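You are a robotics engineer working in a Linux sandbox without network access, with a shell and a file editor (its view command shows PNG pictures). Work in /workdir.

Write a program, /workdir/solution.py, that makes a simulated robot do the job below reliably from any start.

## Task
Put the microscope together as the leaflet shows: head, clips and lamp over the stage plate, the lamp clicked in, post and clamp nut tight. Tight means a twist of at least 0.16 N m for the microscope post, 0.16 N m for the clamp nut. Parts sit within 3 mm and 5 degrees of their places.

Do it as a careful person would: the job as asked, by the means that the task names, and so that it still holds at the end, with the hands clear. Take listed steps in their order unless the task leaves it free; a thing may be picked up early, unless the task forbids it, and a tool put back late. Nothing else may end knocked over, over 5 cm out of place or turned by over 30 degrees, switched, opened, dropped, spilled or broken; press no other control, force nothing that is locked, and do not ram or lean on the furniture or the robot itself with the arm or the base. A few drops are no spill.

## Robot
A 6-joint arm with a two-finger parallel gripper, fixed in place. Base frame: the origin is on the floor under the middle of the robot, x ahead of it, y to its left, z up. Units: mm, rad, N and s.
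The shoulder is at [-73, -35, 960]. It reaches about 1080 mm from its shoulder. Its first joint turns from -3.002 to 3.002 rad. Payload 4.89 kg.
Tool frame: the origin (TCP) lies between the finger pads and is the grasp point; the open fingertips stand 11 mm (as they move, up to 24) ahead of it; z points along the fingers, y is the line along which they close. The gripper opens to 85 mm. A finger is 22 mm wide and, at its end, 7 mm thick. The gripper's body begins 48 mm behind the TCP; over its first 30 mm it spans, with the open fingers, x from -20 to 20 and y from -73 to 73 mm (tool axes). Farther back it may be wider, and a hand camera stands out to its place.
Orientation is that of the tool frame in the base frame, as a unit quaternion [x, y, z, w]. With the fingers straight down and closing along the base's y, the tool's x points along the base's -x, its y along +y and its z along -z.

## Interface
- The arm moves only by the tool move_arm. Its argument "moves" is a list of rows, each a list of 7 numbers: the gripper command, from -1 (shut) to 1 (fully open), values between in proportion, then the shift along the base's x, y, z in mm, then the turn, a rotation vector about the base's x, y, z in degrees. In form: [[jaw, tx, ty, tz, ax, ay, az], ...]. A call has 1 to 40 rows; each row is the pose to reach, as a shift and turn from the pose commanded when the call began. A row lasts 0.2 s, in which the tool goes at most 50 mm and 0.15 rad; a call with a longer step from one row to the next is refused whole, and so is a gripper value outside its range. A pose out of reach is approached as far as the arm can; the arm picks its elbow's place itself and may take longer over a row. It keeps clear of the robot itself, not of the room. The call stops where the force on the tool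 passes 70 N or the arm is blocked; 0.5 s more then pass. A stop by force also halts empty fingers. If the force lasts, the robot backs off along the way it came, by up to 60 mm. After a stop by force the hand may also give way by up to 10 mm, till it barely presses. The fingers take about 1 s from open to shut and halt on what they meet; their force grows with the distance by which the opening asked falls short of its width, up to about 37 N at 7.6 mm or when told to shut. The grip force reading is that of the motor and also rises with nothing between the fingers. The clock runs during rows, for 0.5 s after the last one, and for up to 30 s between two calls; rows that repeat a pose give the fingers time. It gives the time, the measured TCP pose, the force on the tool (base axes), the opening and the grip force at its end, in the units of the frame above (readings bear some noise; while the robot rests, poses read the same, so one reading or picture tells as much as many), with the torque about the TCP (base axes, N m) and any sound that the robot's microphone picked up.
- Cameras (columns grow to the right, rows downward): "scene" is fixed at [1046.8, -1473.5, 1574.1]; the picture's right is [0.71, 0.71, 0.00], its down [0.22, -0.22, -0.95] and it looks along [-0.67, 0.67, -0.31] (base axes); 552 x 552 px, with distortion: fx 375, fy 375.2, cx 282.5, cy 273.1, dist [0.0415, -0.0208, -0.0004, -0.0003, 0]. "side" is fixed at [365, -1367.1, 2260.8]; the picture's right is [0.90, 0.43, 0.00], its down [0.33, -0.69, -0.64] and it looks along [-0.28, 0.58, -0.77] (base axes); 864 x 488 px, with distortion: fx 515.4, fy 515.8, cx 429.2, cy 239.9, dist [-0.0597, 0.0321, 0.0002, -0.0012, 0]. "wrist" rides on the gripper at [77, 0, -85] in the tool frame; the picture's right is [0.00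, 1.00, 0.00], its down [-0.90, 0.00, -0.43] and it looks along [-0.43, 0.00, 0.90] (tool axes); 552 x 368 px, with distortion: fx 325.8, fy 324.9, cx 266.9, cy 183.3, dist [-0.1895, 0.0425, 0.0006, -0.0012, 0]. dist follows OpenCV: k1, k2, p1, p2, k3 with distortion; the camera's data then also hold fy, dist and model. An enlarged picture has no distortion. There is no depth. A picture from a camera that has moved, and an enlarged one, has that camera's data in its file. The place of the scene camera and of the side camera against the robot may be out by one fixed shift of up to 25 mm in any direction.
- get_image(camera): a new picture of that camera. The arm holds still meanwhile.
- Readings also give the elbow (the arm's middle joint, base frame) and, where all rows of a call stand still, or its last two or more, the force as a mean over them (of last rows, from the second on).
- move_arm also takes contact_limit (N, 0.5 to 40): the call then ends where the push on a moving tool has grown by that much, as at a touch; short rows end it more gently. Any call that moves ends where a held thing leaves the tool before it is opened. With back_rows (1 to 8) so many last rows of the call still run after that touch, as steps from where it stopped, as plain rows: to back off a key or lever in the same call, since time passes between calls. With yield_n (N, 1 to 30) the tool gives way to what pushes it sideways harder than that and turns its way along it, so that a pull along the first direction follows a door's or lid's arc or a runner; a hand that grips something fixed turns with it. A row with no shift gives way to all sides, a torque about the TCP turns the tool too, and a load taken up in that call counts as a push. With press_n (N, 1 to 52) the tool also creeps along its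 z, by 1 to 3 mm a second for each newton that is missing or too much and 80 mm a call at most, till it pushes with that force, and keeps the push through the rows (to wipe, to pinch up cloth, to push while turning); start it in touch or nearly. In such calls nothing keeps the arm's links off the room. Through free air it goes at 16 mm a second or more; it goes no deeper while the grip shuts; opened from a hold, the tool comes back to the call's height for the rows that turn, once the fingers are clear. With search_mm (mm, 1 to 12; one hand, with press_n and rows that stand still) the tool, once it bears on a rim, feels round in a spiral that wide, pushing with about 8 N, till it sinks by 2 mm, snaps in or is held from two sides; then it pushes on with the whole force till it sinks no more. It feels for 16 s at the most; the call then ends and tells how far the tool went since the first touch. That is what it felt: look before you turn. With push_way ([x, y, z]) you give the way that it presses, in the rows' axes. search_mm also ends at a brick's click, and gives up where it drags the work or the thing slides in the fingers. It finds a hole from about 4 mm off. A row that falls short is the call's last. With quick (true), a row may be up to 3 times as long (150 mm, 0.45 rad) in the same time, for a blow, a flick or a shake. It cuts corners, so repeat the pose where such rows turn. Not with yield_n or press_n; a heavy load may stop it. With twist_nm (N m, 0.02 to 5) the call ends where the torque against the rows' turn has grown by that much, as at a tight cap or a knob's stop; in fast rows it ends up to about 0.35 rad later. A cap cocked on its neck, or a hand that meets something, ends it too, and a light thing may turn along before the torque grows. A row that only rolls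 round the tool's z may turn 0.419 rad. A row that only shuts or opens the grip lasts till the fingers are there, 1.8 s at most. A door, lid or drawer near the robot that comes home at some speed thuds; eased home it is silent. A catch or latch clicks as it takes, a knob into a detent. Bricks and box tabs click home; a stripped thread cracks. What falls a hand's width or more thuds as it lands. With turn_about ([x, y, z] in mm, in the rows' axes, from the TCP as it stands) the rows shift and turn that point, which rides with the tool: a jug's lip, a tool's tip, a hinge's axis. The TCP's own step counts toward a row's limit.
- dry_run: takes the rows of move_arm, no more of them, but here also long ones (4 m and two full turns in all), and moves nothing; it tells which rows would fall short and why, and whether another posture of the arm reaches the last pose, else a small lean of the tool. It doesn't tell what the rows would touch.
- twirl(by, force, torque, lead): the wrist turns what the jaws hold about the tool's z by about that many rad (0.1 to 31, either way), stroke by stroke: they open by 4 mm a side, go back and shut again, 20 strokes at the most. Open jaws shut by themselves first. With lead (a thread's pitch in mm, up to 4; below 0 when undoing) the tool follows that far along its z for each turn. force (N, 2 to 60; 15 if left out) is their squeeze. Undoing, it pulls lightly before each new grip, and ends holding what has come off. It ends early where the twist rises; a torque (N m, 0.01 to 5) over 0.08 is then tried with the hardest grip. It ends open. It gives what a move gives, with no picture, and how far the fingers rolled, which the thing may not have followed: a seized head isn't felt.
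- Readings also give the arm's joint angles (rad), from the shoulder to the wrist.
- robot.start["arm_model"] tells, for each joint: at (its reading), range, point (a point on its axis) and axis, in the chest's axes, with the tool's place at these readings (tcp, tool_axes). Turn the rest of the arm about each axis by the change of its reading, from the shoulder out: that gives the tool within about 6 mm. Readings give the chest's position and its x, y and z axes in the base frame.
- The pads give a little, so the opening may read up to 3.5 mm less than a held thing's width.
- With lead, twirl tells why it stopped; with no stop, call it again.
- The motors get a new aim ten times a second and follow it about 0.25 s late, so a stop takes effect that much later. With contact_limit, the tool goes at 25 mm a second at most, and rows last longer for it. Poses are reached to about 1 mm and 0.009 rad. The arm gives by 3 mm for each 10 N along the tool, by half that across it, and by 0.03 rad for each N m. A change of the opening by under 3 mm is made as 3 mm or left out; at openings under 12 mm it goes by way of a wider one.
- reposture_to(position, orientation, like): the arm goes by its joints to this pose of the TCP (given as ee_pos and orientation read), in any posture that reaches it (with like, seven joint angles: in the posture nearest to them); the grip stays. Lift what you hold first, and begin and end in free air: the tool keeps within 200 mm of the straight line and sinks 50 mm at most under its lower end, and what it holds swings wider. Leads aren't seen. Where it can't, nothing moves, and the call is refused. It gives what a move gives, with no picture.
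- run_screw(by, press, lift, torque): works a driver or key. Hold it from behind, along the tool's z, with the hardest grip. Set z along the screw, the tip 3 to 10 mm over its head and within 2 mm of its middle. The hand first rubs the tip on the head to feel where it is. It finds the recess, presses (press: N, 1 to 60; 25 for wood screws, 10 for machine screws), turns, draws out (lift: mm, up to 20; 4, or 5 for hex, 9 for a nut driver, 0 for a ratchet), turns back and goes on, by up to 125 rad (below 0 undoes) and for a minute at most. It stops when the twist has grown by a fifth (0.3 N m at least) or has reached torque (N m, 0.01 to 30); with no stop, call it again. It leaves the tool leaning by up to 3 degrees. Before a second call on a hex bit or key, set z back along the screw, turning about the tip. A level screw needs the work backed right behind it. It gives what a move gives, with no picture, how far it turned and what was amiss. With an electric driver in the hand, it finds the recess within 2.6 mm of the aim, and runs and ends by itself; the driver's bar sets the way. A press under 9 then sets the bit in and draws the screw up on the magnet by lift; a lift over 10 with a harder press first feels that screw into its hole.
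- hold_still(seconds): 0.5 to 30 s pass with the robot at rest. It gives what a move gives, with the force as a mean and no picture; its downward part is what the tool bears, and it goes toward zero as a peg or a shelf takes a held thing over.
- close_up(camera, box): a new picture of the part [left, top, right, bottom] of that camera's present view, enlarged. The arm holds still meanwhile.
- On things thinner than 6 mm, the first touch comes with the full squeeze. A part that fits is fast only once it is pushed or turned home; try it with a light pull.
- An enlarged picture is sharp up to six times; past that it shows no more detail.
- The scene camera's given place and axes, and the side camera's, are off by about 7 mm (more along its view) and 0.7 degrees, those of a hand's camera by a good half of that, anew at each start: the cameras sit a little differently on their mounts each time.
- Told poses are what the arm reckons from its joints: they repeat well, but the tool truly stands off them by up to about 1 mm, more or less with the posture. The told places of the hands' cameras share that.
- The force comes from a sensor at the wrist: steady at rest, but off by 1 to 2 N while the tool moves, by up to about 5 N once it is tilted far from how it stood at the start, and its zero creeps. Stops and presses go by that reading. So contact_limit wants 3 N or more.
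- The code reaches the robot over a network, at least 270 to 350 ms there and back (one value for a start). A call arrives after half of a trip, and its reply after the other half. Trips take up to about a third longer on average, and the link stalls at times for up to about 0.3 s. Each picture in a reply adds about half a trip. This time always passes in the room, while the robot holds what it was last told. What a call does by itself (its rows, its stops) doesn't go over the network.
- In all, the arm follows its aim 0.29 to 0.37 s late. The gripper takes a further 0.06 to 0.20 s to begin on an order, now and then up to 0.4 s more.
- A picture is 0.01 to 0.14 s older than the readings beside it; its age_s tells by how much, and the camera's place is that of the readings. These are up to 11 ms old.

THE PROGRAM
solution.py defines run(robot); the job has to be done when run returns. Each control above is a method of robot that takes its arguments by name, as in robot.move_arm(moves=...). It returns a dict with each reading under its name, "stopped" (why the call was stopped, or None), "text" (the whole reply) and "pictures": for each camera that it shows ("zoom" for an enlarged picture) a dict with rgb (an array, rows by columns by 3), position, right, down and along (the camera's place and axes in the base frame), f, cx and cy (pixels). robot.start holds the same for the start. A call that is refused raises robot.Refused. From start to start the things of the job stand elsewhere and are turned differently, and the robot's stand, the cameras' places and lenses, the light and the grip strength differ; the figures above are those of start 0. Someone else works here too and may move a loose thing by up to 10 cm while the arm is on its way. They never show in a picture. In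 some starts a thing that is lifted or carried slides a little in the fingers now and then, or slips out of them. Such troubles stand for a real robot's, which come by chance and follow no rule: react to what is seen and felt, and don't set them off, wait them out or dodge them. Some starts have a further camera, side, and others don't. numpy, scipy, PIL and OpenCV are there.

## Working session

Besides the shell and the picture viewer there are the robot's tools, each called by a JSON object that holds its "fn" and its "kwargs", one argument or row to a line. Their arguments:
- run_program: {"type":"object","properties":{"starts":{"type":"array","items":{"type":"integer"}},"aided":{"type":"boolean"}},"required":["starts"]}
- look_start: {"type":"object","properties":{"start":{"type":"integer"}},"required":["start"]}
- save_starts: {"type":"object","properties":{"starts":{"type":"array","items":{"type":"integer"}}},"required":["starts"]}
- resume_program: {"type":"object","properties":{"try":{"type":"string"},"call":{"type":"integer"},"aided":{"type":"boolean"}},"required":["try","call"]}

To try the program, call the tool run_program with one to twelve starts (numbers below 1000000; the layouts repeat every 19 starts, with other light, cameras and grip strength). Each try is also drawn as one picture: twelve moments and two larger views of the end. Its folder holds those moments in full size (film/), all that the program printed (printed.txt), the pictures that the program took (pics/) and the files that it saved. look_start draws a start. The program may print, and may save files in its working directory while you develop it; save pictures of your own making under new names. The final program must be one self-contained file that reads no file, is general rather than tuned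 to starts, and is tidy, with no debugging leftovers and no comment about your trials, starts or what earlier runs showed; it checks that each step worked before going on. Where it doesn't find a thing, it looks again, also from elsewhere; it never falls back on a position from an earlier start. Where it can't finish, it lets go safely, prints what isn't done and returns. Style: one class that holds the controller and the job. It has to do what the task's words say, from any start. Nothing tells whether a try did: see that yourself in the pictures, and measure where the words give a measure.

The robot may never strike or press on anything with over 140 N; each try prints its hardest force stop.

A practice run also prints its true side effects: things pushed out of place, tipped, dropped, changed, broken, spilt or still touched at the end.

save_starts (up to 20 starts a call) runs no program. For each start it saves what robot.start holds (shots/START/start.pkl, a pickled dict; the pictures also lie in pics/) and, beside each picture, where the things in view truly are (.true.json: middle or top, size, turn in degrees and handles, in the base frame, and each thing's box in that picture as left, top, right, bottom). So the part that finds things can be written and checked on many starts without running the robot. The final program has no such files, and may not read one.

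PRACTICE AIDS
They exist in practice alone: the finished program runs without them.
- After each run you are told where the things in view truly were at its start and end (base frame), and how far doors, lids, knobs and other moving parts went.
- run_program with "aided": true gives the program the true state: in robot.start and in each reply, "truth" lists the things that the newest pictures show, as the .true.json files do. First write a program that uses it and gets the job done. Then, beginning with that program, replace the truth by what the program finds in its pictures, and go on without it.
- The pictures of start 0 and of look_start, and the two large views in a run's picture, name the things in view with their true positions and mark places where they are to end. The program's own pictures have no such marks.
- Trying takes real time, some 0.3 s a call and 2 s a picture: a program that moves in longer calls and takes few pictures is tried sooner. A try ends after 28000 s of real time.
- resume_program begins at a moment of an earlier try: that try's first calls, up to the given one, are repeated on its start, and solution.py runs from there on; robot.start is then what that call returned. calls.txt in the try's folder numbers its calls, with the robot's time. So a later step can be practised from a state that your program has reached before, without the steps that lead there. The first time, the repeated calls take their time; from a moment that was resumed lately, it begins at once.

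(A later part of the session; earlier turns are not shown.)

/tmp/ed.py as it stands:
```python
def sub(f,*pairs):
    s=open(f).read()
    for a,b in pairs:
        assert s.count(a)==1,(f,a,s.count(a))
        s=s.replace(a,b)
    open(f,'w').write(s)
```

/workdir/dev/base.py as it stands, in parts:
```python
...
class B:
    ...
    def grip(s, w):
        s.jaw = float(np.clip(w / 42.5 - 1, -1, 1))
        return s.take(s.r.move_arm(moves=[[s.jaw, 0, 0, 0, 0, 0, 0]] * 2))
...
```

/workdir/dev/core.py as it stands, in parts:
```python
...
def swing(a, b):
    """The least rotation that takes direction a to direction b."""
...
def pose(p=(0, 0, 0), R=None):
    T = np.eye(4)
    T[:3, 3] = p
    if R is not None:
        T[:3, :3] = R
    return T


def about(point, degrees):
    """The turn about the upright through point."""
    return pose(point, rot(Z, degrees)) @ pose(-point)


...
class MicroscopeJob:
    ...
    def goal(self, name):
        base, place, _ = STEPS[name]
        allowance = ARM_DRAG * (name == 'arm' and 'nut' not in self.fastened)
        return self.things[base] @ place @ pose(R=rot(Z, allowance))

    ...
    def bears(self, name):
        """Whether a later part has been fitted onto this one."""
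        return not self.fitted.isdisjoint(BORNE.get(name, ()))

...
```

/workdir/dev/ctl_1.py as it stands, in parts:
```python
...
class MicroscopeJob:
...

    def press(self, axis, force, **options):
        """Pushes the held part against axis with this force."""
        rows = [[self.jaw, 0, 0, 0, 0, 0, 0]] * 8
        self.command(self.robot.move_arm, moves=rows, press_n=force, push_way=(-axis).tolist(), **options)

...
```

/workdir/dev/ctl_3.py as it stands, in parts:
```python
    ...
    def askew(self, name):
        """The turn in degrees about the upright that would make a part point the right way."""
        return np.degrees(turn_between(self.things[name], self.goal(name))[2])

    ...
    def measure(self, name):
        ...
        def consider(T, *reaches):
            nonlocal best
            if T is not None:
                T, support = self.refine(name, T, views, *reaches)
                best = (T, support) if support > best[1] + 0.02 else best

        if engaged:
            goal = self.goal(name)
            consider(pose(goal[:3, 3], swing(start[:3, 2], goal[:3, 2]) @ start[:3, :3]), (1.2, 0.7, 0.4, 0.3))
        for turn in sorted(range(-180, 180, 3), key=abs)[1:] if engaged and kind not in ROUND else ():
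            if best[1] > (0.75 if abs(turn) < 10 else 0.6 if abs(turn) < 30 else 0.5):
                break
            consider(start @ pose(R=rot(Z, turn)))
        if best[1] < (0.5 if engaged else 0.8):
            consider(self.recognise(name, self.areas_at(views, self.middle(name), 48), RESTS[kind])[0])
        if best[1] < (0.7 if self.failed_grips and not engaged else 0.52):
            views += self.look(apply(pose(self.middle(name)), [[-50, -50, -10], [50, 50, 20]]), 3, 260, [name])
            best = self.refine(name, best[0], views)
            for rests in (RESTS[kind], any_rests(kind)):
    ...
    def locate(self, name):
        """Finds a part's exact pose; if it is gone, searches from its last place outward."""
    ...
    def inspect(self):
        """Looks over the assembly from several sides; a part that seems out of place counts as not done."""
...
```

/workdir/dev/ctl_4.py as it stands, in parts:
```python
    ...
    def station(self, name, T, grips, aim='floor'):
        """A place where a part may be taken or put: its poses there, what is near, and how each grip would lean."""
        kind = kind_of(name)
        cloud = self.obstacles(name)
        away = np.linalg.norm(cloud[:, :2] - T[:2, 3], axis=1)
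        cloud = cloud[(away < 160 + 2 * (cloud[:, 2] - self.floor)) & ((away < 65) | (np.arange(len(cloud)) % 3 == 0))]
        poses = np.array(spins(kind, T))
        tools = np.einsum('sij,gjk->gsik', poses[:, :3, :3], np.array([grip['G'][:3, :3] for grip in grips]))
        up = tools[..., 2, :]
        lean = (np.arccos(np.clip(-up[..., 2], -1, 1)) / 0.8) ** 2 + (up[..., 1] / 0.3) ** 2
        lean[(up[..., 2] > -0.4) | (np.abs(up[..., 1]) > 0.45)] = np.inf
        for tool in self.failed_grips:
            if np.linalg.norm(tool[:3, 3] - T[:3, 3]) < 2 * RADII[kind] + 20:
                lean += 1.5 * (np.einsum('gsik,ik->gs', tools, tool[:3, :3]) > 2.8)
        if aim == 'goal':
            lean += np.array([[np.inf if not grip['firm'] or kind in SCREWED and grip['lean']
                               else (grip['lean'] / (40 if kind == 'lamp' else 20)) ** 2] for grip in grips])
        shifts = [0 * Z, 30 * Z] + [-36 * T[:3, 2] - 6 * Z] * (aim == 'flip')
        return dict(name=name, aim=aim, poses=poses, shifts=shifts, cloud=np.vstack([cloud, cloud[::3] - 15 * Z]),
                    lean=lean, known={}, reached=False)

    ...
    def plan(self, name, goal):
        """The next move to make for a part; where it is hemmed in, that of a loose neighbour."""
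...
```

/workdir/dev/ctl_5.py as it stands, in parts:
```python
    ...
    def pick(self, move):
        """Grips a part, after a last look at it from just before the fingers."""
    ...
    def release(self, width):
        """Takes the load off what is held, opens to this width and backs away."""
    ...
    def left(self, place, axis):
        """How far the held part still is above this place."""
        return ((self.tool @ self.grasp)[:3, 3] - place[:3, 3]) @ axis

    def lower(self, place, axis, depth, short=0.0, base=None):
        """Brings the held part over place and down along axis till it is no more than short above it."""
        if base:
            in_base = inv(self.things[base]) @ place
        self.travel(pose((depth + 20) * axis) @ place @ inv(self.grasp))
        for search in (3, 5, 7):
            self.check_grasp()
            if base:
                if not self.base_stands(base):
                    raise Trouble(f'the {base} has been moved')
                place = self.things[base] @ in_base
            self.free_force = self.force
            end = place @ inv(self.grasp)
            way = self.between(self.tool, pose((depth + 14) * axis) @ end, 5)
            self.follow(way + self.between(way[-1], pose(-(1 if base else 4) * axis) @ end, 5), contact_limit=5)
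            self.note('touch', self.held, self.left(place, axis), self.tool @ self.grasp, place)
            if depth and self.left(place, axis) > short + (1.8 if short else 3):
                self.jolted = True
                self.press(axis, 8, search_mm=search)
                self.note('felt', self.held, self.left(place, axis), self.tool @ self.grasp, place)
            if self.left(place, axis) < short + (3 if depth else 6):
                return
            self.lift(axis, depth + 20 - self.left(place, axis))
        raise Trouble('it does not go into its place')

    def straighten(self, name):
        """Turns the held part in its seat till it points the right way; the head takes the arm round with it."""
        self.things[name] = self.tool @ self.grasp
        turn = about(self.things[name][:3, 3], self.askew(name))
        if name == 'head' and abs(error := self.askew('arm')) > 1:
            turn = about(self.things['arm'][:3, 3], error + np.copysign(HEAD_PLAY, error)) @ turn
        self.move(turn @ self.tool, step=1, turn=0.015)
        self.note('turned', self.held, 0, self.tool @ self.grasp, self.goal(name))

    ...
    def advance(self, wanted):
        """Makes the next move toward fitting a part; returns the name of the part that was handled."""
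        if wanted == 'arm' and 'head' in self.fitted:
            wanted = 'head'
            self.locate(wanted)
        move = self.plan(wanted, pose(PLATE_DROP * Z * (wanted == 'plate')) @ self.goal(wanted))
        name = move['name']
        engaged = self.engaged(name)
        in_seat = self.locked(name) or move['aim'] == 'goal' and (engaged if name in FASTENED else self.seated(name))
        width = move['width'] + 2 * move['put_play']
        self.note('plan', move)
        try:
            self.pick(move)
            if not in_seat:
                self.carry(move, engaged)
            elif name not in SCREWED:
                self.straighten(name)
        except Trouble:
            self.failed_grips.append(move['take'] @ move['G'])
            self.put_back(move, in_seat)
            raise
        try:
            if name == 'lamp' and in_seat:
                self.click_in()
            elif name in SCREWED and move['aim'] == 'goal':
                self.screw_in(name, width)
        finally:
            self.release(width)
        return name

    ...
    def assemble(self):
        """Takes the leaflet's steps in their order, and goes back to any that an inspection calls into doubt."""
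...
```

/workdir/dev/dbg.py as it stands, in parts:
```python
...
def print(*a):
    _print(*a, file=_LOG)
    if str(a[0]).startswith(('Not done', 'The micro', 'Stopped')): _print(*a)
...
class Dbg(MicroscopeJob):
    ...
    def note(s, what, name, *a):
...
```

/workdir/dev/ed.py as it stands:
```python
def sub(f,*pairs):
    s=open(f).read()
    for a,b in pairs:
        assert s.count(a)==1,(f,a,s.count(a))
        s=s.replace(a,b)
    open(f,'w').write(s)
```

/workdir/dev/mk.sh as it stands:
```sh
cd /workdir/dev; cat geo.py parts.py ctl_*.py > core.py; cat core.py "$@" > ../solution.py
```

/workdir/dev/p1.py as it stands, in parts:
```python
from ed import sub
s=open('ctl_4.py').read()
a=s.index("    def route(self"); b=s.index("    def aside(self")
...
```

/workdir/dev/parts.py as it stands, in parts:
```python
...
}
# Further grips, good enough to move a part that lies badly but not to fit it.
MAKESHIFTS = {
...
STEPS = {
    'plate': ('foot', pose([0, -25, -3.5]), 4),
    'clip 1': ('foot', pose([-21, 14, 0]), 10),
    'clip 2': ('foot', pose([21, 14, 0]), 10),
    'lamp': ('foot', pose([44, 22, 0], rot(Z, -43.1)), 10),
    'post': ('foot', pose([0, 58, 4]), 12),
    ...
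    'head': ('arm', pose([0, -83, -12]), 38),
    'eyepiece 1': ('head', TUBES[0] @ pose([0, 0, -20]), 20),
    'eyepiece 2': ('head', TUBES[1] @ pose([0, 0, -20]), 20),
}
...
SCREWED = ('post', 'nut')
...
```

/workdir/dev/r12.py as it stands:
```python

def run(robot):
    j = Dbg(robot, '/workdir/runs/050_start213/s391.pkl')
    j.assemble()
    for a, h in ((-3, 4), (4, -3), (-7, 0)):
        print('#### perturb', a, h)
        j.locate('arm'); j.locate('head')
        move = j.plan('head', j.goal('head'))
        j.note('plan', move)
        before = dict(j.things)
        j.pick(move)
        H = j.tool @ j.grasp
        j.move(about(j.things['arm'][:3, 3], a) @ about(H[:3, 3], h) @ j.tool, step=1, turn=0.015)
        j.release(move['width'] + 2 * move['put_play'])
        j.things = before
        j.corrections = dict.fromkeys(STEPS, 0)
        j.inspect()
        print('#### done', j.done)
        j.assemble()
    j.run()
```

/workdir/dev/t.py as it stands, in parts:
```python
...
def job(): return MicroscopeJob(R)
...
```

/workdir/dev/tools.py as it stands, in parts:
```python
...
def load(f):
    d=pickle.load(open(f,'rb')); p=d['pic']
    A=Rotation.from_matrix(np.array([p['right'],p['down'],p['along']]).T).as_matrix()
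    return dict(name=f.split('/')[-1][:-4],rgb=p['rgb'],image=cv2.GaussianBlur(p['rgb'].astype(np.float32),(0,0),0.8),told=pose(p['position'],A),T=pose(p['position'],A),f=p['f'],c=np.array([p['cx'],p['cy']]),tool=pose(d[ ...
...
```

```bash
cd /workdir/runs; for f in 02[5-9]*/log.txt 03*/log.txt 04*/log.txt 05*/log.txt; do grep -B3 "\] felt" $f | grep -v "^--" | grep -E "touch|felt|searched|search|sank|felt" | sed "s|^|${f%%/*} |" | cut -c1-250; done 2>/dev/null | head -90; echo; grep -h "touch eyepiece" 03*/log.txt 04*/log.txt | awk '{print $5}' | sort -n | tr '\n' ' '
```

```text
026_start57 [239] touch ring 48.58 [-0.  -0.3 48.6] [ 0.2 -0.2 -0.1] F=[0.  0.6 1.1]
026_start57    [240] w=34.9 F=[0.4 0.9 1.8] the tool went since the first touch: [0.2, -1.4, 0.1] | stopped in row 8: it sank and bears again, or is held from two sides; the commanded pose is now the measured one
026_start57 [240] felt ring 0.87 [-1.  -1.1  0.9] [ 0.3 -0.7 -0.6] F=[0.4 0.9 1.8]
026_start57 [268] touch arm 36.24 [ 0.   0.3 36.2] [-0.2  0.1 -0. ] F=[ 0.7  0.7 -1.9]
026_start57    [269] w=67.2 F=[ 1.1  1.8 -1.6] the tool went since the first touch: [0.1, -0.5, -0.5] | stopped in row 8: it sank and bears again, or is held from two sides; the commanded pose is now the measured one
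026_start57 [269] felt arm -0.16 [ 0.9 -0.7 -0.2] [ 0.1  0.4 -1.2] F=[ 1.1  1.8 -1.6]
026_start57 [297] touch nut 9.99 [ 0.5  0.2 10. ] [ 0.2 -0.2 -0.2] F=[0.3 0.2 1.1]
026_start57    [298] w=29.4 F=[-1.  -0.5  1.6] the tool went since the first touch: [0.6, -0.3, -2.5] | stopped in row 8: it sank and bears again, or is held from two sides; the commanded pose is now the measured one
026_start57 [298] felt nut 7.20 [ 0.3 -0.9  7.2] [-0.5  0.4 -0.3] F=[-1.  -0.5  1.6]
026_start58 [120] touch clip 2 8.35 [-0.6  0.6  8.4] [-0.  -0.2 -0.4] F=[ 1.1 -0.2  0. ]
026_start58    [121] w=12.0 F=[-0.1  1.3  1.3] the tool went since the first touch: [0.3, -1.3, -0.8] | stopped in row 8: it sank and bears again, or is held from two sides; the commanded pose is now the measured one
026_start58 [121] felt clip 2 -0.57 [ 0.4 -0.3 -0.6] [0.2 0.7 0.1] F=[-0.1  1.3  1.3]
026_start58 [172] touch lamp 8.02 [ 0.3 -0.3  8. ] [-0.1 -0.4  0.1] F=[ 1.8 -1.1 -1.7]
026_start58    [173] w=17.5 F=[-0.7  3.5  5.4] the tool went since the first touch: [-1.1, -0.1, -0.9]
026_start58 [173] felt lamp 0.33 [-0.1 -0.5  0.3] [ 0.7  0.7 -1.3] F=[-0.7  3.5  5.4]
026_start58 [264] touch ring 48.29 [ 0.5  0.  48.3] [-0.2  0.  -0.4] F=[ 0.5 -0.3 -0.1]
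026_start58    [265] w=36.0 F=[0.  1.1 0.9] the tool went since the first touch: [0.4, -0.9, -0.2] | stopped in row 8: it sank and bears again, or is held from two sides; the commanded pose is now the measured one
026_start58 [265] felt ring 0.69 [-0.3 -0.5  0.7] [ 0.2 -0.2 -0.4] F=[0.  1.1 0.9]
026_start58 [293] touch arm 34.94 [-0.2  0.1 34.9] [-0.2  0.2 -0.1] F=[ 0.5 -1.1 -2.4]
026_start58    [294] w=66.8 F=[-1.2  0.4 -1.8] the tool went since the first touch: [0.1, -0.7, -0.2] | stopped in row 8: it sank and bears again, or is held from two sides; the commanded pose is now the measured one
026_start58 [294] felt arm -0.50 [ 0.4 -0.  -0.5] [ 0.4  0.5 -1.1] F=[-1.2  0.4 -1.8]
026_start61 [47] touch plate 2.67 [-0.2  0.   2.7] [-0.1  0.  -0.2] F=[-0.4  0.1  0.8]
026_start61    [48] w=57.3 F=[0.6 1.8 0.5] the tool went since the first touch: [-0.3, -0.7, 0.2] | stopped in row 8: it sank and bears again, or is held from two sides; the commanded pose is now the measured one
026_start61 [48] felt plate 2.57 [-0.8  0.   2.6] [-0.1 -0.6  1.7] F=[0.6 1.8 0.5]
026_start61 [197] touch ring 48.40 [ 0.   0.  48.4] [-0.2  0.1  0.1] F=[ 0.   0.3 -0.6]
026_start61    [198] w=35.6 F=[-0.6  1.5  0.8] the tool went since the first touch: [0.2, -0.8, -0.1] | stopped in row 8: it sank and bears again, or is held from two sides; the commanded pose is now the measured one
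026_start61 [198] felt ring 0.50 [ 0.3 -0.3  0.5] [ 0.3 -0.8 -0.4] F=[-0.6  1.5  0.8]
026_start66 [95] touch clip 2 7.51 [-0.4  0.3  7.5] [-0.   0.3 -0.2] F=[-0.2  0.3 -0.7]
026_start66    [96] w=12.1 F=[-1.1  1.3  0.1] the tool went since the first touch: [0.3, -1.3, 0.0] | stopped in row 8: it sank and bears again, or is held from two sides; the commanded pose is now the measured one
026_start66 [96] felt clip 2 -0.82 [ 0.5  0.2 -0.8] [0.6 1.  0.5] F=[-1.1  1.3  0.1]
026_start66 [215] touch ring 48.37 [ 0.6  0.3 48.4] [-0.  -0.4 -0. ] F=[ 0.2  0.  -1.1]
026_start66    [216] w=35.3 F=[-0.4  0.6  1. ] the tool went since the first touch: [-0.5, -0.4, -37.6] | stopped in row 8: it sank and bears again, or is held from two sides; the commanded pose is now the measured one
026_start66 [216] felt ring 0.87 [0.1 0.7 0.9] [ 0.1 -1.1 -0. ] F=[-0.4  0.6  1. ]
031_start59 [193] touch ring 47.73 [-0.1  0.2 47.7] [-0.1 -0.4 -0.2] F=[ 0.7 -0.7  0.9]
031_start59    [194] w=34.7 F=[ 0.5 -0.3  1.5] the tool went since the first touch: [0.7, -1.1, 0.1] | stopped in row 8: it sank and bears again, or is held from two sides; the commanded pose is now the measured one
031_start59 [194] felt ring 0.93 [ 0.1 -0.7  0.9] [ 0.4 -0.3 -0.2] F=[ 0.5 -0.3  1.5]
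031_start59 [222] touch arm 35.17 [-0.1  0.5 35.2] [ 0.2  0.2 -0. ] F=[ 0.1 -0.5 -0.7]
031_start59    [223] w=66.9 F=[ 0.2 -1.5  2. ] the tool went since the first touch: [1.2, -1.8, 0.1] | stopped in row 8: it sank and bears again, or is held from two sides; the commanded pose is now the measured one
031_start59 [223] felt arm -0.38 [ 2.1  0.  -0.4] [-0.   0.3  0.7] F=[ 0.2 -1.5  2. ]
031_start59 [318] touch head 35.72 [-0.5  0.2 35.7] [0.3 0.  0.3] F=[ 0.  -0.3 -3.7]
031_start59    [319] w=49.9 F=[-3.6 -5.6  4.3] the tool went since the first touch: [-0.8, 1.0, 0.2]
031_start59 [319] felt head 1.53 [-1.  -0.2  1.5] [-0.2 -0.4  3.8] F=[-3.6 -5.6  4.3]
031_start60 [47] touch plate 2.61 [ 0.1 -0.1  2.6] [ 0.1 -0.2 -0.2] F=[-0.2 -0.1  1.1]
031_start60    [48] w=57.2 F=[ 0.6 -1.6 10. ] the tool went since the first touch: [0.9, -1.7, 0.4]
031_start60 [48] felt plate 2.61 [-0.4 -2.   2.6] [-0.3 -0.5  0.5] F=[ 0.6 -1.6 10. ]
031_start60 [76] touch clip 1 12.50 [-0.3 -0.3 12.5] [0.2 0.3 0.3] F=[-0.1  0.3  1. ]
031_start60    [77] w=12.1 F=[0.1 0.5 1.5] the tool went since the first touch: [1.3, 0.2, -9.8] | stopped in row 8: it sank and bears again, or is held from two sides; the commanded pose is now the measured one
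031_start60 [77] felt clip 1 2.70 [0.3 0.9 2.7] [ 0.2  0.4 -0.3] F=[0.1 0.5 1.5]
031_start60 [256] touch ring 48.09 [ 0.5 -0.2 48.1] [-0.3 -0.1 -0.2] F=[-0.8 -0.7  0. ]
031_start60    [257] w=36.1 F=[-1.3 -1.8  1.1] the tool went since the first touch: [-1.0, 1.2, -0.1] | stopped in row 8: it sank and bears again, or is held from two sides; the commanded pose is now the measured one
031_start60 [257] felt ring 0.29 [0.3 1.6 0.3] [-0.1 -0.1 -0.2] F=[-1.3 -1.8  1.1]
031_start62 [95] touch clip 2 10.46 [-0.7 -0.1 10.5] [ 0.1 -0.  -0.2] F=[-0.7  0.   1.3]
031_start62    [96] w=12.0 F=[-0.9  0.6  2. ] the tool went since the first touch: [2.0, 0.9, -9.5] | stopped in row 8: it sank and bears again, or is held from two sides; the commanded pose is now the measured one
031_start62 [96] felt clip 2 0.66 [-0.   2.   0.7] [ 0.2  0.6 -0.3] F=[-0.9  0.6  2. ]
031_start62 [141] touch lamp 5.47 [-0.3  0.5  5.5] [ 0.1 -0.  -0. ] F=[ 0.7  1.6 -0.6]
031_start62    [142] w=17.6 F=[-2.9  6.4  9.1] the tool went since the first touch: [-0.9, 0.4, -0.5]
031_start62 [142] felt lamp -1.10 [-1.2  0.2 -1.1] [ 0.1  0.4 -1.7] F=[-2.9  6.4  9.1]
031_start63 [53] touch plate 2.69 [-0.7 -0.1  2.7] [ 0.  -0.1 -0. ] F=[0.2 0.1 0.8]
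031_start63    [54] w=57.6 F=[ 0.2 -1.6  1.7] the tool went since the first touch: [0.4, 1.6, 0.3] | stopped in row 8: it sank and bears again, or is held from two sides; the commanded pose is now the measured one
031_start63 [54] felt plate 2.99 [0.7 1.  3. ] [-0.2 -0.1  1.4] F=[ 0.2 -1.6  1.7]
031_start64 [125] touch lamp 8.26 [ 0.  -0.3  8.3] [0.  0.1 0.1] F=[-1.4 -2.7 -0.5]
031_start64    [126] w=18.1 F=[-0.4 -2.   0.6] the tool went since the first touch: [-1.1, 0.8, 0.3] | stopped in row 8: it sank and bears again, or is held from two sides; the commanded pose is now the measured one
031_start64 [126] felt lamp 1.49 [-0.9 -0.9  1.5] [ 0.6 -0.   0.5] F=[-0.4 -2.   0.6]
031_start65 [47] touch plate 3.76 [-0.8  0.   3.8] [0.1 0.1 0.4] F=[0.4 0.1 0.9]
031_start65    [48] w=57.1 F=[ 2.5 -0.7  6.5] the tool went since the first touch: [1.9, 2.4, 0.3]
031_start65 [48] felt plate 3.86 [ 2.3 -0.7  3.9] [-0.9  0.4 -1.3] F=[ 2.5 -0.7  6.5]
031_start65 [52] touch plate 3.66 [0.4 0.7 3.7] [-0.1 -0.1 -0.1] F=[0.2 0.4 1.1]
031_start65    [53] w=57.1 F=[-0.2  0.7  0.9] the tool went since the first touch: [1.1, -0.9, 0.5] | stopped in row 8: it sank and bears again, or is held from two sides; the commanded pose is now the measured one
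031_start65 [53] felt plate 4.26 [ 0.1 -0.6  4.3] [ 0.  -0.   1.3] F=[-0.2  0.7  0.9]
031_start65 [57] touch plate 3.66 [-0.  -0.   3.7] [-0.   0.   0.4] F=[0.1 0.5 1.2]
031_start65    [58] w=57.1 F=[-0.8 -4.   7.6] the tool went since the first touch: [3.6, 5.1, 0.6]
031_start65 [58] felt plate 4.26 [ 6.2 -0.6  4.3] [ 0.1 -0.2 -1.5] F=[-0.8 -4.   7.6]
031_start65 [139] touch clip 2 8.21 [-0.1 -0.6  8.2] [-0.  -0.1 -0.5] F=[ 0.7  0.3 -0.5]
031_start65    [140] w=12.0 F=[0.5 1.5 0.4] the tool went since the first touch: [-0.3, -1.0, 0.0] | stopped in row 8: it sank and bears again, or is held from two sides; the commanded pose is now the measured one
031_start65 [140] felt clip 2 -0.12 [ 0.3 -0.7 -0.1] [ 1.   0.5 -0.3] F=[0.5 1.5 0.4]
031_start65 [185] touch lamp 9.41 [0.3 0.1 9.4] [-0.1 -0.2 -0.2] F=[ 0.4 -0.7  2.6]
031_start65    [186] w=17.6 F=[ 0.4 -1.2  3.7] the tool went since the first touch: [0.0, -1.7, -0.2] | stopped in row 8: it sank and bears again, or is held from two sides; the commanded pose is now the measured one
031_start65 [186] felt lamp 1.78 [ 1.7 -0.6  1.8] [0.4 1.1 2.2] F=[ 0.4 -1.2  3.7]
031_start65 [267] touch ring 47.93 [-0.1 -0.2 47.9] [-0.1 -0.1  0.1] F=[ 0.7  0.9 -0.9]
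031_start65    [268] w=35.5 F=[-1.4  1.1  1.5] the tool went since the first touch: [1.0, -0.5, 0.1] | stopped in row 8: it sank and bears again, or is held from two sides; the commanded pose is now the measured one
031_start65 [268] felt ring 0.93 [ 0.5 -1.   0.9] [0.6 0.2 0.2] F=[-1.4  1.1  1.5]
035_start67 [143] touch lamp 6.73 [ 0.1 -0.1  6.7] [ 0.2 -0.2  0.2] F=[ 0.6  1.1 -1.6]
035_start67    [144] w=17.6 F=[1.5 5.4 5.6] the tool went since the first touch: [2.7, -1.9, 0.0]
035_start67 [144] felt lamp -1.37 [-3.  -0.9 -1.4] [-0.4  0.1 -0.1] F=[1.5 5.4 5.6]
035_start67 [166] touch lamp 6.03 [0.2 0.3 6. ] [-0.   0.  -0.1] F=[ 0.9 -0.3  0. ]
035_start67    [167] w=17.9 F=[ 0.6 -0.2  1. ] the tool went since the first touch: [-3.0, -0.6, -8.1] | stopped in row 8: it sank and bears again, or is held from two sides; the commanded pose is now the measured one
035_start67 [167] felt lamp -2.08 [ 0.7 -2.5 -2.1] [ 0.1 -0.3 -0.1] F=[ 0.6 -0.2  1. ]
035_start68 [149] touch clip 2 9.59 [0.  0.4 9.6] [-0.2  0.2  0.2] F=[-0.1  1.1  0.3]
035_start68    [150] w=11.7 F=[0.5 1.3 0.7] the tool went since the first touch: [-1.7, -0.1, -11.0] | stopped in row 8: it sank and bears again, or is held from two sides; the commanded pose is now the measured one
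035_start68 [150] felt clip 2 -1.51 [-0.9 -0.9 -1.5] [-0.4 -0.   0.1] F=[0.5 1.3 0.7]

1.11 1.12 1.14 1.14 1.18 1.19 1.19 1.20 1.22 1.23 1.24 1.27 1.31 1.32 1.34 1.35 1.35 1.36 1.37 1.39 1.41 1.50 1.50 1.50 1.50 1.52 1.52 1.52 1.53 1.55 1.55 1.56 1.57 1.58 1.61 1.61 1.61 1.61 1.63 1.64 1.64 1.65 1.67 1.68 1.69 1.69 1.69 1.69 1.69 1.69 1.70 1.70 1.70 1.71 1.73 1.73 1.73 1.73 1.74 1.74 1.75 1.76 1.77 1.78 1.78 1.78 1.79 1.79 1.80 1.81 1.84 1.85 1.86 1.86 1.88 1.89 1.90 1.91 1.92 1.94 1.94 1.95 1.95 1.96 1.96 1.98 2.02 2.09 2.09 2.10 2.10 2.11 2.12 2.13 2.13 2.14 2.15 2.15 2.16 2.19 2.20 2.22 2.22 2.27 2.40 2.52 2.56 17.54 18.69 24.70 
```

```bash
cd /workdir/dev; cat > /tmp/e11.py <<'E'
from ed import sub
sub('ctl_4.py', ("""            lean += np.array([[np.inf if not grip['firm'] or kind in SCREWED and grip['lean']
""", """            lean += np.array([[np.inf if not (grip['firm'] or self.bears(name)) or kind in SCREWED and grip['lean']
"""))
sub('parts.py', ("TUBES[0] @ pose([0, 0, -20])", "TUBES[0] @ pose([0, 0, -19])"), ("TUBES[1] @ pose([0, 0, -20])", "TUBES[1] @ pose([0, 0, -19])"),
 ("# Further grips, good enough to move a part that lies badly but not to fit it.", "# Further grips, good enough to move a part that lies badly or to turn one in its seat, but not to fit it."))
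E
PYTHONPATH=. python3 /tmp/e11.py; sh mk.sh dbg.py r12.py; cat > a43.py <<'E'
from t import *
for f in sorted(glob.glob('/workdir/runs/044_*/log.txt')):
    s=sorted(glob.glob(f[:-7]+'s*.pkl'),key=lambda p:int(p.split('/s')[-1][:-4]))[-1]
    j=job(); d=pickle.load(open(s,'rb')); d.pop('reply'); d.pop('n'); j.__dict__.update(d)
    for e in ('eyepiece 1','eyepiece 2'): j.things[e]=j.goal(e)
    j.done=list(STEPS); j.fitted=set(STEPS); j.failed_grips=[]
    t=time.time()
    try:
        g=j.plan('head',j.goal('head')); lean=[np.degrees(np.arccos(min(1,-(P@g['G'])[2,2]))) for P in (g['take'],g['put'])]
        print(f.split('/')[-2],g['aim'],'cost %.1f lean (%.0f %.0f) w %.0f held %.1f play %s %s' % (g['cost'], *lean, g['width'], .5*np.sum(g['strip'] < g['depth']-.7), g['take_play'], g['put_play']), g['G'][:3,3], '%.1fs'%(time.time()-t))
    except Trouble as e: print(f,e)
E
python3 a43.py; cd ../runs; grep -h -A14 "touch eyepiece . \(17\|18\|24\)" 03*/log.txt 04*/log.txt | grep -v "^   " | cut -c1-130 | grep -E "touch|felt|measure|search"
```

```text
044_start200 goal cost 2.3 lean (25 24) w 29 held 9.5 play 6 6 [ 28.   -18.71 110.35] 0.9s
044_start201 goal cost 2.4 lean (25 25) w 29 held 9.5 play 6 6 [ 28.   -18.71 110.35] 1.1s
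044_start202 goal cost 2.4 lean (18 18) w 29 held 8.5 play 6 6 [ 28.   -14.04 113.4 ] 1.0s
044_start203 goal cost 6.0 lean (48 48) w 29 held 6.5 play 6 6 [ 28.   -30.47 104.09] 1.4s
044_start204 goal cost 10.3 lean (12 13) w 29 held 6.0 play 6 3.5 [ 28.     1.91 110.98] 1.8s
044_start205 goal cost 12.5 lean (20 20) w 29 held 5.0 play 3.5 6 [ 28.     8.75 100.84] 2.1s
044_start206 goal cost 2.4 lean (25 25) w 29 held 9.5 play 6 6 [ 28.   -18.71 110.35] 0.9s
044_start207 goal cost 2.3 lean (25 25) w 29 held 9.5 play 6 6 [ 28.   -18.71 110.35] 0.9s
044_start208 goal cost 3.8 lean (10 10) w 29 held 7.5 play 6 3.5 [ 28.    -8.72 114.94] 1.1s
044_start209 goal cost 2.3 lean (25 25) w 29 held 9.5 play 6 6 [ 28.   -18.71 110.35] 0.8s
044_start210 goal cost 2.4 lean (25 25) w 29 held 9.5 play 6 6 [ 28.   -18.71 110.35] 0.8s
044_start211 goal cost 2.4 lean (25 25) w 29 held 9.5 play 6 6 [-28.   -18.74 110.42] 0.6s
[1035] touch eyepiece 1 18.69 [ 0.3 -0.2 18.7] [ 0.2 -0.   0.1] F=[ 1.3  0.5 -1. ]
[1036] felt eyepiece 1 1.20 [-0.9 -2.1  1.2] [-0.  -0.1  0.9] F=[-3.1 -3.9  7. ]
[1047] measure eyepiece 1 0.86 GOAL [-1.7  0.8  1.1] [  0.8  -0.3 -90. ]
[1051] measure eyepiece 2 0.92 [0.4 0.2 1.2] [-0.1 -0.1  0.2] at [380.7 417.7 767.3] tilt 0
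[1055] measure head 0.77 GOAL [-1.2  0.5  0. ] [ 0.2 -0.5 -0.6]
[1066] touch eyepiece 2 2.10 [0.3 0.2 2.1] [-0.1 -0.1 -0.2] F=[ 0.2 -0.5  1. ]
[1464] touch eyepiece 1 17.54 [-0.6 -0.2 17.5] [-0.1 -0.1  0.2] F=[ 2.4  1.1 -3.2]
[1465] felt eyepiece 1 0.13 [-0.6 -0.2  0.1] [-0.2  0.6 -1.1] F=[2.7 2.7 7.3]
[1476] measure eyepiece 1 0.86 GOAL [-0.2  0.   1.8] [  0.3   1.3 -90.2]
[1488] measure eyepiece 2 0.91 [-1.1 -0.5  1. ] [-0.1 -0.   0. ] at [398.2 456.3 768. ] tilt 0
[415] touch eyepiece 2 24.70 [ 0.1 -0.2 24.7] [-0.1 -0.2  0.4] F=[ 1.4 -1.8 -0.4]
[416] felt eyepiece 2 12.99 [ 3.9  0.5 13. ] [-0.8 -0.7  0.7] F=[ 0.8 -2.2  0.6]
[420] touch eyepiece 2 1.89 [0.1 0.1 1.9] [-0.1  0.   0.1] F=[ 1.2 -2.2  0.2]
[431] measure eyepiece 2 0.88 GOAL [ 0.  -0.1  1.7] [-0.1  0.  90.2]
```

```bash
cd /workdir/dev; cat > /tmp/e12.py <<'E'
from ed import sub
sub('ctl_5.py', ("""            if depth and self.left(place, axis) > short + (1.8 if short else 3):
                self.jolted = True
                self.press(axis, 8, search_mm=search)
                self.note('felt', self.held, self.left(place, axis), self.tool @ self.grasp, place)
""", """            for way_in in (dict(seconds=1 + depth / 16), dict(search_mm=search)):
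                if depth and self.left(place, axis) > short + (1.8 if short else 3):
                    self.jolted = True
                    self.press(axis, 8, **way_in)
                    self.note('felt', self.held, self.left(place, axis), self.tool @ self.grasp, place)
"""))
sub('ctl_1.py', ("def press(self, axis, force, **options):", "def press(self, axis, force, seconds=1.6, **options):"),
 ("rows = [[self.jaw, 0, 0, 0, 0, 0, 0]] * 8\n", "rows = [[self.jaw, 0, 0, 0, 0, 0, 0]] * round(5 * seconds)\n"))
E
PYTHONPATH=. python3 /tmp/e12.py; sh mk.sh dbg.py r12.py
```

```text
(no output)
```

{"fn": "resume_program", "kwargs": {
  "try": "050_start213",
  "call": 391
}}

```text
start 213: the program crashed; ended at 2621 s after 552 calls; force stops 0; side effects: none; picture: runs/052_start213/film.png
truly, at the start (base frame, mm): round stage plate middle [264.0, 801.0, 754.0], turned -34.0 degrees; stage clip middle [192.0, 737.0, 758.0], turned -34.0 degrees; stage clip middle [230.0, 711.0, 758.0], turned -34.0 degrees; stop ring middle [178.0, 793.0, 750.0], turned 131.0 degrees; focus arm middle [105.0, 861.0, 764.0], turned -34.0 degrees; microscope head middle [518.0, 338.0, 797.0], turned 20.0 degrees; eyepiece middle [380.0, 435.0, 766.0], turned -50.0 degrees; eyepiece middle [519.0, 454.0, 766.0], turned -49.0 degrees; spot lamp middle [449.0, 460.0, 752.0], turned -12.0 degrees; microscope post middle [203.0, 855.0, 811.0], turned -34.0 degrees; clamp nut middle [132.0, 750.0, 753.0], turned -34.0 degrees; microscope foot middle [357.0, 626.0, 759.0], turned -45.0 degrees; blue parts tray middle [168.0, 812.0, 748.0], turned -34.0 degrees
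truly, at the end (base frame, mm): round stage plate middle [340.0, 608.0, 762.0], turned -69.0 degrees; stage clip middle [339.0, 637.0, 763.0], turned -45.0 degrees; stage clip middle [369.0, 607.0, 763.0], turned -45.0 degrees; focus arm middle [365.0, 634.0, 868.0], turned -46.0 degrees; microscope head middle [337.0, 609.0, 889.0], turned -50.0 degrees; eyepiece middle [309.0, 621.0, 937.0], turned -38.0 degrees; eyepiece middle [344.0, 578.0, 937.0], turned -43.0 degrees; spot lamp middle [393.0, 610.0, 788.0], turned -45.0 degrees; microscope post middle [398.0, 667.0, 833.0], turned -52.0 degrees; clamp nut middle [398.0, 667.0, 897.0], turned -172.0 degrees; blue parts tray middle [477.0, 406.0, 748.0], turned -50.0 degrees
Traceback (most recent call last):
  File "solution.py", line 1813, in run
    j.assemble()
    ~~~~~~~~~~^^
  File "solution.py", line 1709, in assemble
    moves, mishaps = self.install(name)
                     ~~~~~~~~~~~~^^^^^^
  File "solution.py", line 1688, in install
    raise Trouble(f'the {name} could not be fitted')
<run_path>.Trouble: the eyepiece 1 could not be fitted
```

```bash
cd /workdir/runs/052_start213; grep -v "^   " log.txt | grep -vE "inspect (plate|clip|lamp|post|ring|nut)|before|down|shut|foot foot" | cut -c1-130 | sed -n '1,150p'
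```

```text
== [391] t=1120 eyepiece 2
[395] measure eyepiece 2 0.93 [ 0.  -0.1  0.8] [-0. -0. -0.] at [518.1 453.5 767.8] tilt 0
[399] measure head 0.76 GOAL [-0.3  0.4 -1.3] [ 0.2 -0.3 -1.6]
[399] plan eyepiece 2 goal cost 1.3 lean (7 18) w 29 held 20.0 play 6 6
[408] grasp eyepiece 2 0.88 [ 0.1  0.  -0.2] [-0. -0. -0.] w=28.3
[409] base head 0.65 [0.2 0.9 0. ] [0. 0. 0.] at [340.2 607.6 888. ] tilt 0
[410] touch eyepiece 2 0.91 [ 0.3 -0.3  0.9] [-0.   0.  -0.2] F=[-0.5  0.3  2.2]
[417] measure eyepiece 2 0.90 GOAL [0.6 0.8 0.6] [ 0.3 -0.1 90. ]
[425] inspect head 0.77 GOAL [ 0.4  1.7 -0.3] [ 1.4 -0.6 -0.8]
[425] inspect arm 0.71 GOAL [ 0.3  0.2 -0.9] [-0.   0.4  0.1]
[425] inspect eyepiece 1 0.82 GOAL [ 0.1 -0.3  0.2] [ 1.1  0.4 92.2]
[425] inspect eyepiece 2 0.78 GOAL [ 0.5  0.7 -0.1] [ 0.6 -0.4 90. ]
== [425] t=1194 clip 1
[429] measure clip 1 0.83 GOAL [-0.3 -0.3  0.9] [-1.  -0.2 -0.3]
#### perturb -3 4
[433] measure arm 0.66 GOAL [-0.2  0.4 -0.7] [-0.5  0.8 -0.1]
[437] measure head 0.73 GOAL [ 0.4  0.2 -0.3] [ 0.3 -0.6 -0.6]
[437] plan head goal cost 9.3 lean (13 13) w 29 held 6.0 play 6 6
[455] inspect head 0.76 GOAL [ 0.6  1.4 -0.1] [ 1.7 -1.2  0.5]
[455] inspect arm 0.71 GOAL [ 0.5  0.3 -0.7] [ 0.3  0.4 -0.2]
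[455] inspect eyepiece 1 0.83 GOAL [-1.  -1.4 -0.3] [ 1.3  0.1 91.9]
[455] inspect eyepiece 2 0.77 GOAL [-0.4  0.1 -0.3] [ 0.9 -0.8 89.7]
#### done ['plate', 'clip 2', 'lamp', 'post', 'ring', 'nut', 'head', 'arm', 'eyepiece 1', 'eyepiece 2']
== [455] t=1271 clip 1
[459] measure clip 1 0.81 GOAL [ 0.2 -0.1  0.7] [-1.  -0.1 -0.3]
#### perturb 4 -3
[463] measure arm 0.70 GOAL [ 0.3  0.4 -0.4] [-0.1  0.5  0.1]
[467] measure head 0.67 GOAL [-1.2  1.1 -0.2] [ 1.  -0.5  0.1]
[467] plan head goal cost 12.9 lean (19 20) w 29 held 6.5 play 3.5 3.5
[485] inspect head 0.44 GOAL [-0.7  2.6  0.1] [ 3.1 -1.   1. ]
[485] inspect arm 0.73 GOAL [ 0.4  0.4 -0.5] [0.3 0.6 1.2]
[485] inspect eyepiece 1 0.32 GOAL [3.1 1.  0.2] [-3.2 -1.7 87.9]
[485] inspect eyepiece 2 0.72 GOAL [ 4.4  0.5 -0.7] [ 0.1  0.4 89.1]
#### done ['plate', 'clip 2', 'lamp', 'post', 'ring', 'nut', 'arm', 'eyepiece 2', 'clip 1']
== [485] t=1346 head
[495] measure head 0.63 GOAL [ 2.1  0.2 -0.4] [ 0.2 -0.2  1.2]
== [495] t=1386 eyepiece 1
[499] measure eyepiece 1 0.85 GOAL [-0.1 -0.   0.6] [ 0.2 -0.1 88.9]
#### perturb -7 0
[503] measure arm 0.71 GOAL [-0.2 -0.1 -0.5] [-0.9  0.9  1.4]
[507] measure head 0.64 GOAL [ 1.4  1.1 -1.1] [ 1.7 -1.  -0.3]
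[507] plan head goal cost 2.8 lean (11 9) w 29 held 7.5 play 6 6
[525] inspect arm 0.72 GOAL [ 0.3  0.3 -1. ] [ 0.   0.6 -1.2]
[525] inspect eyepiece 2 0.36 GOAL [-1.4  0.9  0.5] [-0.4 -2.8 86.7]
[525] inspect head 0.30 GOAL [-2.5  1.7 -1.3] [ 2.4  0.8 -0.1]
[525] inspect eyepiece 1 0.27 GOAL [ 1.2  1.5 -0.4] [-3.1 -1.  86.3]
#### done ['plate', 'clip 2', 'lamp', 'post', 'ring', 'nut', 'arm', 'clip 1']
== [525] t=1484 head
[535] measure head 0.29 GOAL [ 0.6  1.9 -0.9] [ -1.3  -4.9 172.9]
head: it cannot be made out
[549] measure head 0.35 GOAL [ 0.   2.  -1.1] [ 3.1 -1.1 -6.9]
head: it cannot be made out
[563] measure head 0.34 GOAL [ 2.8  1.7 -0.8] [ 3.1 -1.  -7. ]
head: it cannot be made out
== [563] t=1654 eyepiece 1
[577] measure eyepiece 1 0.20 GOAL [-1.  -2.2  0.2] [-2.   3.2 89.4]
[587] measure eyepiece 1 0.19 GOAL [-1.8  1.7  1.4] [ 0.8 -0.7 -0.5]
[593] search eyepiece 1 0.0
[599] search eyepiece 1 0.09  at [278.2 372.4 766.2] tilt 178
[605] search eyepiece 1 0.12  at [534.3 689.  754.6] tilt 92
[611] search eyepiece 1 0.11  at [-36.1 687.5 763.2] tilt 178
[617] search eyepiece 1 0.0
[623] search eyepiece 1 0.09  at [349.6 296.8 765.6] tilt 179
[629] search eyepiece 1 0.14  at [585.9 630.2 759.3] tilt 91
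[639] measure eyepiece 1 0.25 [-22.5  -0.9  16.4] [ 7.2 40.  -3.5] at [597.  622.1 755.2] tilt 99
[645] search eyepiece 1 0.0
[651] search eyepiece 1 0.0
[657] search eyepiece 1 0.14  at [417.9 231.4 757.4] tilt 86
[667] measure eyepiece 1 0.18 [14.8 16.8 -6.6] [16.9 62.8 -6.3] at [425.5 192.7 766.6] tilt 105
[673] search eyepiece 1 0.0
eyepiece 1: it cannot be found
[687] measure eyepiece 1 0.20 GOAL [-1.9  1.9  1.8] [ 0.6 -0.7 -0.5]
[693] search eyepiece 1 0.0
[699] search eyepiece 1 0.09  at [ 92.1 553.3 782.3] tilt 179
[705] search eyepiece 1 0.11  at [572.1 644.1 757.6] tilt 88
[711] search eyepiece 1 0.12  at [ 92.2 558.9 763.3] tilt 179
[717] search eyepiece 1 0.0
[723] search eyepiece 1 0.14  at [420.5 224.8 766.1] tilt 179
[733] measure eyepiece 1 0.18 [-40.1   2.9   4.9] [-12.2  -0.5  18.2] at [381.9 240.8 762.1] tilt 168
[739] search eyepiece 1 0.13  at [588.6 638.3 756.8] tilt 92
[745] search eyepiece 1 0.0
[751] search eyepiece 1 0.0
[757] search eyepiece 1 0.10  at [516.3 132.1 760. ] tilt 178
[763] search eyepiece 1 0.0
eyepiece 1: it cannot be found
[777] measure eyepiece 1 0.19 GOAL [-1.6  1.7  0.8] [ 0.9 -1.2 -0.9]
[783] search eyepiece 1 0.0
[789] search eyepiece 1 0.08  at [240.5 411.2 761.5] tilt 179
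[795] search eyepiece 1 0.10  at [572.2 644.6 757.8] tilt 90
[801] search eyepiece 1 0.11  at [ 27.8 623.8 763.8] tilt 177
[807] search eyepiece 1 0.0
[813] search eyepiece 1 0.09  at [393.3 258.1 768.4] tilt 175
[819] search eyepiece 1 0.14  at [589.7 624.8 758.4] tilt 90
[829] measure eyepiece 1 0.24 [ 1.  -0.6  5.2] [-3.2 28.8  1. ] at [588.5 636.6 759.1] tilt 86
[835] search eyepiece 1 0.0
[841] search eyepiece 1 0.0
[847] search eyepiece 1 0.12  at [418.7 231.1 757.4] tilt 87
[853] search eyepiece 1 0.0
eyepiece 1: it cannot be found
[867] measure eyepiece 1 0.19 GOAL [-1.3  1.5  1. ] [ 0.8 -1.8 -1.3]
[873] search eyepiece 1 0.0
[879] search eyepiece 1 0.09  at [102.8 542.6 784.2] tilt 180
[885] search eyepiece 1 0.10  at [571.9 644.7 756.7] tilt 91
[891] search eyepiece 1 0.12  at [ 92.4 560.2 765.2] tilt 177
[897] search eyepiece 1 0.0
[903] search eyepiece 1 0.09  at [333.8 313.7 763.6] tilt 176
[909] search eyepiece 1 0.14  at [586.1 631.  757.1] tilt 91
[919] measure eyepiece 1 0.25 [-10.7   1.2   8.7] [-3.4 43.4  0.8] at [588.4 635.8 759.6] tilt 87
[925] search eyepiece 1 0.0
[931] search eyepiece 1 0.0
[937] search eyepiece 1 0.13  at [418.  231.2 757.6] tilt 87
[943] search eyepiece 1 0.0
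eyepiece 1: it cannot be found
```

```bash
cd /workdir/dev; cat > /tmp/e13.py <<'E'
from ed import sub
sub('ctl_5.py', ("if wanted == 'arm' and 'head' in self.fitted:", "if wanted == 'arm' and 'head' in self.fitted and not self.bears('head'):"),
 ("if name == 'head' and abs(error := self.askew('arm')) > 1:", "if name == 'head' and not self.bears(name) and abs(error := self.askew('arm')) > 1:"),
 ("till it points the right way; the head takes the arm round with it.", "till it points the right way; a bare head takes the arm round with it."))
sub('ctl_3.py', ("""            consider(pose(goal[:3, 3], swing(start[:3, 2], goal[:3, 2]) @ start[:3, :3]), (1.2, 0.7, 0.4, 0.3))
""", """            consider(pose(goal[:3, 3], swing(start[:3, 2], goal[:3, 2]) @ start[:3, :3]), (1.2, 0.7, 0.4, 0.3))
            start = pose([*goal[:2, 3], start[2, 3]], start[:3, :3])
"""))
E
PYTHONPATH=. python3 /tmp/e13.py; cat > r12.py <<'E'

def run(robot):
    j = Dbg(robot, '/workdir/runs/050_start213/s391.pkl')
    j.assemble()
    for a, h in ((-3, 4), (4, -3), (-6, -6)):
        print('#### perturb', a, h)
        j.locate('arm'); j.locate('head')
        before = dict(j.things)
        for name, by in (('arm', a), ('head', h)):
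            move = j.plan(name, j.goal(name))
            j.note('plan', move)
            j.pick(move)
            H = j.tool @ j.grasp
            j.move(about(H[:3, 3], by) @ j.tool, step=1, turn=0.015)
            print('torque', j.reply['wrist_torque'], j.force)
            j.release(move['width'] + 2 * move['put_play'])
            j.locate('arm'); j.locate('head')
        j.things = before
        j.corrections = dict.fromkeys(STEPS, 0)
        j.inspect()
        print('#### done', j.done)
        j.assemble()
    j.run()
E
sh mk.sh dbg.py r12.py; sed -i "s/plan('head',j.goal('head'))/plan('arm',j.goal('arm'))/" a43.py; python3 a43.py
```

```text
044_start200 goal cost 1.6 lean (16 15) w 36 held 32.5 play 6 6 [ 0.    2.3  28.57] 0.6s
044_start201 goal cost 1.5 lean (15 15) w 36 held 32.5 play 6 6 [ 0.    5.3  27.76] 0.7s
044_start202 goal cost 1.5 lean (15 15) w 36 held 32.5 play 6 6 [ 0.    5.3  27.76] 0.6s
044_start203 goal cost 1.5 lean (15 15) w 36 held 32.5 play 6 6 [ 0.    5.3  27.76] 0.6s
044_start204 goal cost 1.6 lean (16 15) w 36 held 32.5 play 6 6 [ 0.    2.3  28.57] 0.6s
044_start205 goal cost 1.5 lean (15 15) w 36 held 32.5 play 6 6 [ 0.    2.3  28.57] 0.7s
044_start206 goal cost 1.5 lean (15 15) w 36 held 32.5 play 6 6 [-0.   -0.7  29.37] 0.7s
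044_start207 goal cost 1.6 lean (15 15) w 36 held 32.5 play 6 6 [ 0.    5.3  27.76] 0.5s
044_start208 goal cost 1.5 lean (16 15) w 36 held 32.5 play 6 6 [ 0.    2.3  28.57] 0.7s
044_start209 goal cost 1.6 lean (15 15) w 36 held 32.5 play 6 6 [ 0.    2.3  28.57] 0.7s
044_start210 goal cost 1.5 lean (15 15) w 36 held 32.5 play 6 6 [ 0.    2.3  28.57] 0.7s
044_start211 goal cost 1.5 lean (15 15) w 36 held 32.5 play 6 6 [ 0.    5.3  27.76] 0.5s
```

{"fn": "resume_program", "kwargs": {
  "try": "050_start213",
  "call": 391
}}

```text
start 213: the program crashed; ended at 1513 s after 160 calls; force stops 0; side effects: none; picture: runs/053_start213/film.png
truly, at the start (base frame, mm): round stage plate middle [264.0, 801.0, 754.0], turned -34.0 degrees; stage clip middle [192.0, 737.0, 758.0], turned -34.0 degrees; stage clip middle [230.0, 711.0, 758.0], turned -34.0 degrees; stop ring middle [178.0, 793.0, 750.0], turned 131.0 degrees; focus arm middle [105.0, 861.0, 764.0], turned -34.0 degrees; microscope head middle [518.0, 338.0, 797.0], turned 20.0 degrees; eyepiece middle [380.0, 435.0, 766.0], turned -50.0 degrees; eyepiece middle [519.0, 454.0, 766.0], turned -49.0 degrees; spot lamp middle [449.0, 460.0, 752.0], turned -12.0 degrees; microscope post middle [203.0, 855.0, 811.0], turned -34.0 degrees; clamp nut middle [132.0, 750.0, 753.0], turned -34.0 degrees; microscope foot middle [357.0, 626.0, 759.0], turned -45.0 degrees; blue parts tray middle [168.0, 812.0, 748.0], turned -34.0 degrees
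truly, at the end (base frame, mm): round stage plate middle [340.0, 608.0, 762.0], turned -69.0 degrees; stage clip middle [339.0, 637.0, 763.0], turned -45.0 degrees; stage clip middle [369.0, 607.0, 763.0], turned -45.0 degrees; stop ring middle [398.0, 666.0, 842.0], turned 98.0 degrees; focus arm middle [366.0, 632.0, 868.0], turned -44.0 degrees; microscope head middle [341.0, 606.0, 889.0], turned -43.0 degrees; eyepiece middle [311.0, 615.0, 937.0], turned -31.0 degrees; eyepiece middle [351.0, 577.0, 937.0], turned -49.0 degrees; spot lamp middle [393.0, 610.0, 788.0], turned -45.0 degrees; microscope post middle [398.0, 667.0, 833.0], turned -50.0 degrees; clamp nut middle [398.0, 667.0, 897.0], turned -170.0 degrees; microscope foot middle [357.0, 626.0, 759.0], turned -45.0 degrees; microscope leaflet middle [559.0, 796.0, 873.0], turned -49.0 degrees; blue parts tray middle [168.0, 812.0, 748.0], turned -34.0 degrees; blue parts tray middle [477.0, 406.0, 748.0], turned -50.0 degrees
Traceback (most recent call last):
  File "solution.py", line 1805, in run
    move = j.plan(name, j.goal(name))
  File "solution.py", line 1391, in plan
    raise Trouble('there is no way to grip it', weight=2)
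<run_path>.Trouble: there is no way to grip it
```

```bash
cd /workdir/runs/053_start213; grep -v "^   " log.txt | grep -vE "inspect (plate|clip|lamp|post|ring|nut|eye)|before|down|foot foot" | cut -c1-130 | sed -n '9,150p'
```

```text
[417] measure eyepiece 2 0.89 GOAL [0.4 0.5 0.6] [ 0.3 -0.2 90.1]
[425] inspect head 0.74 GOAL [ 0.4  1.8 -0.4] [ 1.5 -0.5 -0.8]
[425] inspect arm 0.73 GOAL [ 0.4  0.3 -0.8] [ 0.1  0.4 -0. ]
#### perturb -3 4
[429] measure arm 0.70 GOAL [-0.1  0.3 -0.2] [-0.3  1.  -0.2]
[433] measure head 0.73 GOAL [ 0.3  0.2 -0.6] [ 0.1 -0.7 -0.5]
[433] plan arm goal cost 1.5 lean (15 15) w 36 held 32.5 play 6 6
[439] shut arm 0.70 [-0.4 -0.3  0.9] [ 0.1 -1.5 -0.1] w=36.0
torque [-0.27, 0.13, 0.2] [0.6 0.4 1.1]
[447] measure arm 0.68 GOAL [-0.2  0.3 -0.7] [-0.7  1.  -0.4]
[451] measure head 0.68 GOAL [ 0.9  0.1 -0.7] [ 0.4 -0.8 -0.6]
[451] plan head goal cost 14.9 lean (20 21) w 29 held 6.5 play 3.5 2
[457] shut head 0.55 [-0.6  0.2 -0.6] [-0.2 -1.3 -0.2] w=29.0
torque [0.02, 0.31, -0.15] [ 1.2 -0.7  0.3]
[465] measure arm 0.69 GOAL [ 0.1  0.4 -0.1] [-0.1  0.3  0.1]
[469] measure head 0.64 GOAL [ 0.1  1.3 -0.3] [ 1.1 -0.3  2.9]
[477] inspect head 0.69 GOAL [ 1.6  0.9 -0.6] [ 1.  -1.1  3.5]
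[477] inspect arm 0.72 GOAL [ 0.3  0.3 -0.5] [ 0.1  0.8 -0.2]
#### done ['plate', 'clip 2', 'lamp', 'post', 'ring', 'nut', 'arm', 'eyepiece 2']
== [477] t=1330 clip 1
[481] measure clip 1 0.83 GOAL [ 0.1 -0.3  0.9] [-1.2 -0.2 -0.4]
== [481] t=1343 head
[485] measure head 0.69 GOAL [ 1.2  1.1 -0.5] [ 1.6 -1.2  2.8]
[489] measure arm 0.70 GOAL [ 0.3  0.8 -0. ] [ 0.2  0.9 -0.8]
[489] plan head goal cost 12.3 lean (34 35) w 29 held 8.0 play 6 6
[495] shut head 0.61 [-0.5  0.2 -2.2] [-0.8 -2.1  0.4] w=29.0
[496] turned head 0.00 [1.4 0.7 0.1] [ 0.9 -1.   0.4] F=[2.9 0.1 1. ]
[503] measure head 0.69 GOAL [ 1.   0.9 -0.2] [ 0.7 -1.   0.6]
[511] inspect head 0.75 GOAL [1.  0.7 0.3] [ 0.7 -0.9  1.1]
== [511] t=1409 arm
[515] measure arm 0.67 GOAL [0.2 0.7 0.2] [ 0.3  1.  -0.6]
== [515] t=1421 eyepiece 1
[519] measure eyepiece 1 0.85 GOAL [-0.1  0.2  0.3] [-0.2  0.9 87.7]
#### perturb 4 -3
[523] measure arm 0.69 GOAL [-0.2  0.4 -0.4] [-0.2  0.9 -0.4]
[527] measure head 0.68 GOAL [1.4 1.2 0.2] [ 1.3 -1.2 -0.1]
[527] plan arm goal cost 1.5 lean (15 15) w 36 held 32.5 play 6 6
[533] shut arm 0.63 [-0.2 -0.3  0.7] [ 0.2 -0.9 -0.1] w=36.0
torque [-0.17, 0.09, -0.36] [4.9 2.2 0.7]
[541] measure arm 0.70 GOAL [-0.   0.4 -0.5] [-0.4  0.9  0.9]
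[551] measure head 0.65 [-4.2  0.2  0.2] [ 0.6  0.3 -2. ] at [341.  605.9 889. ] tilt 2
```

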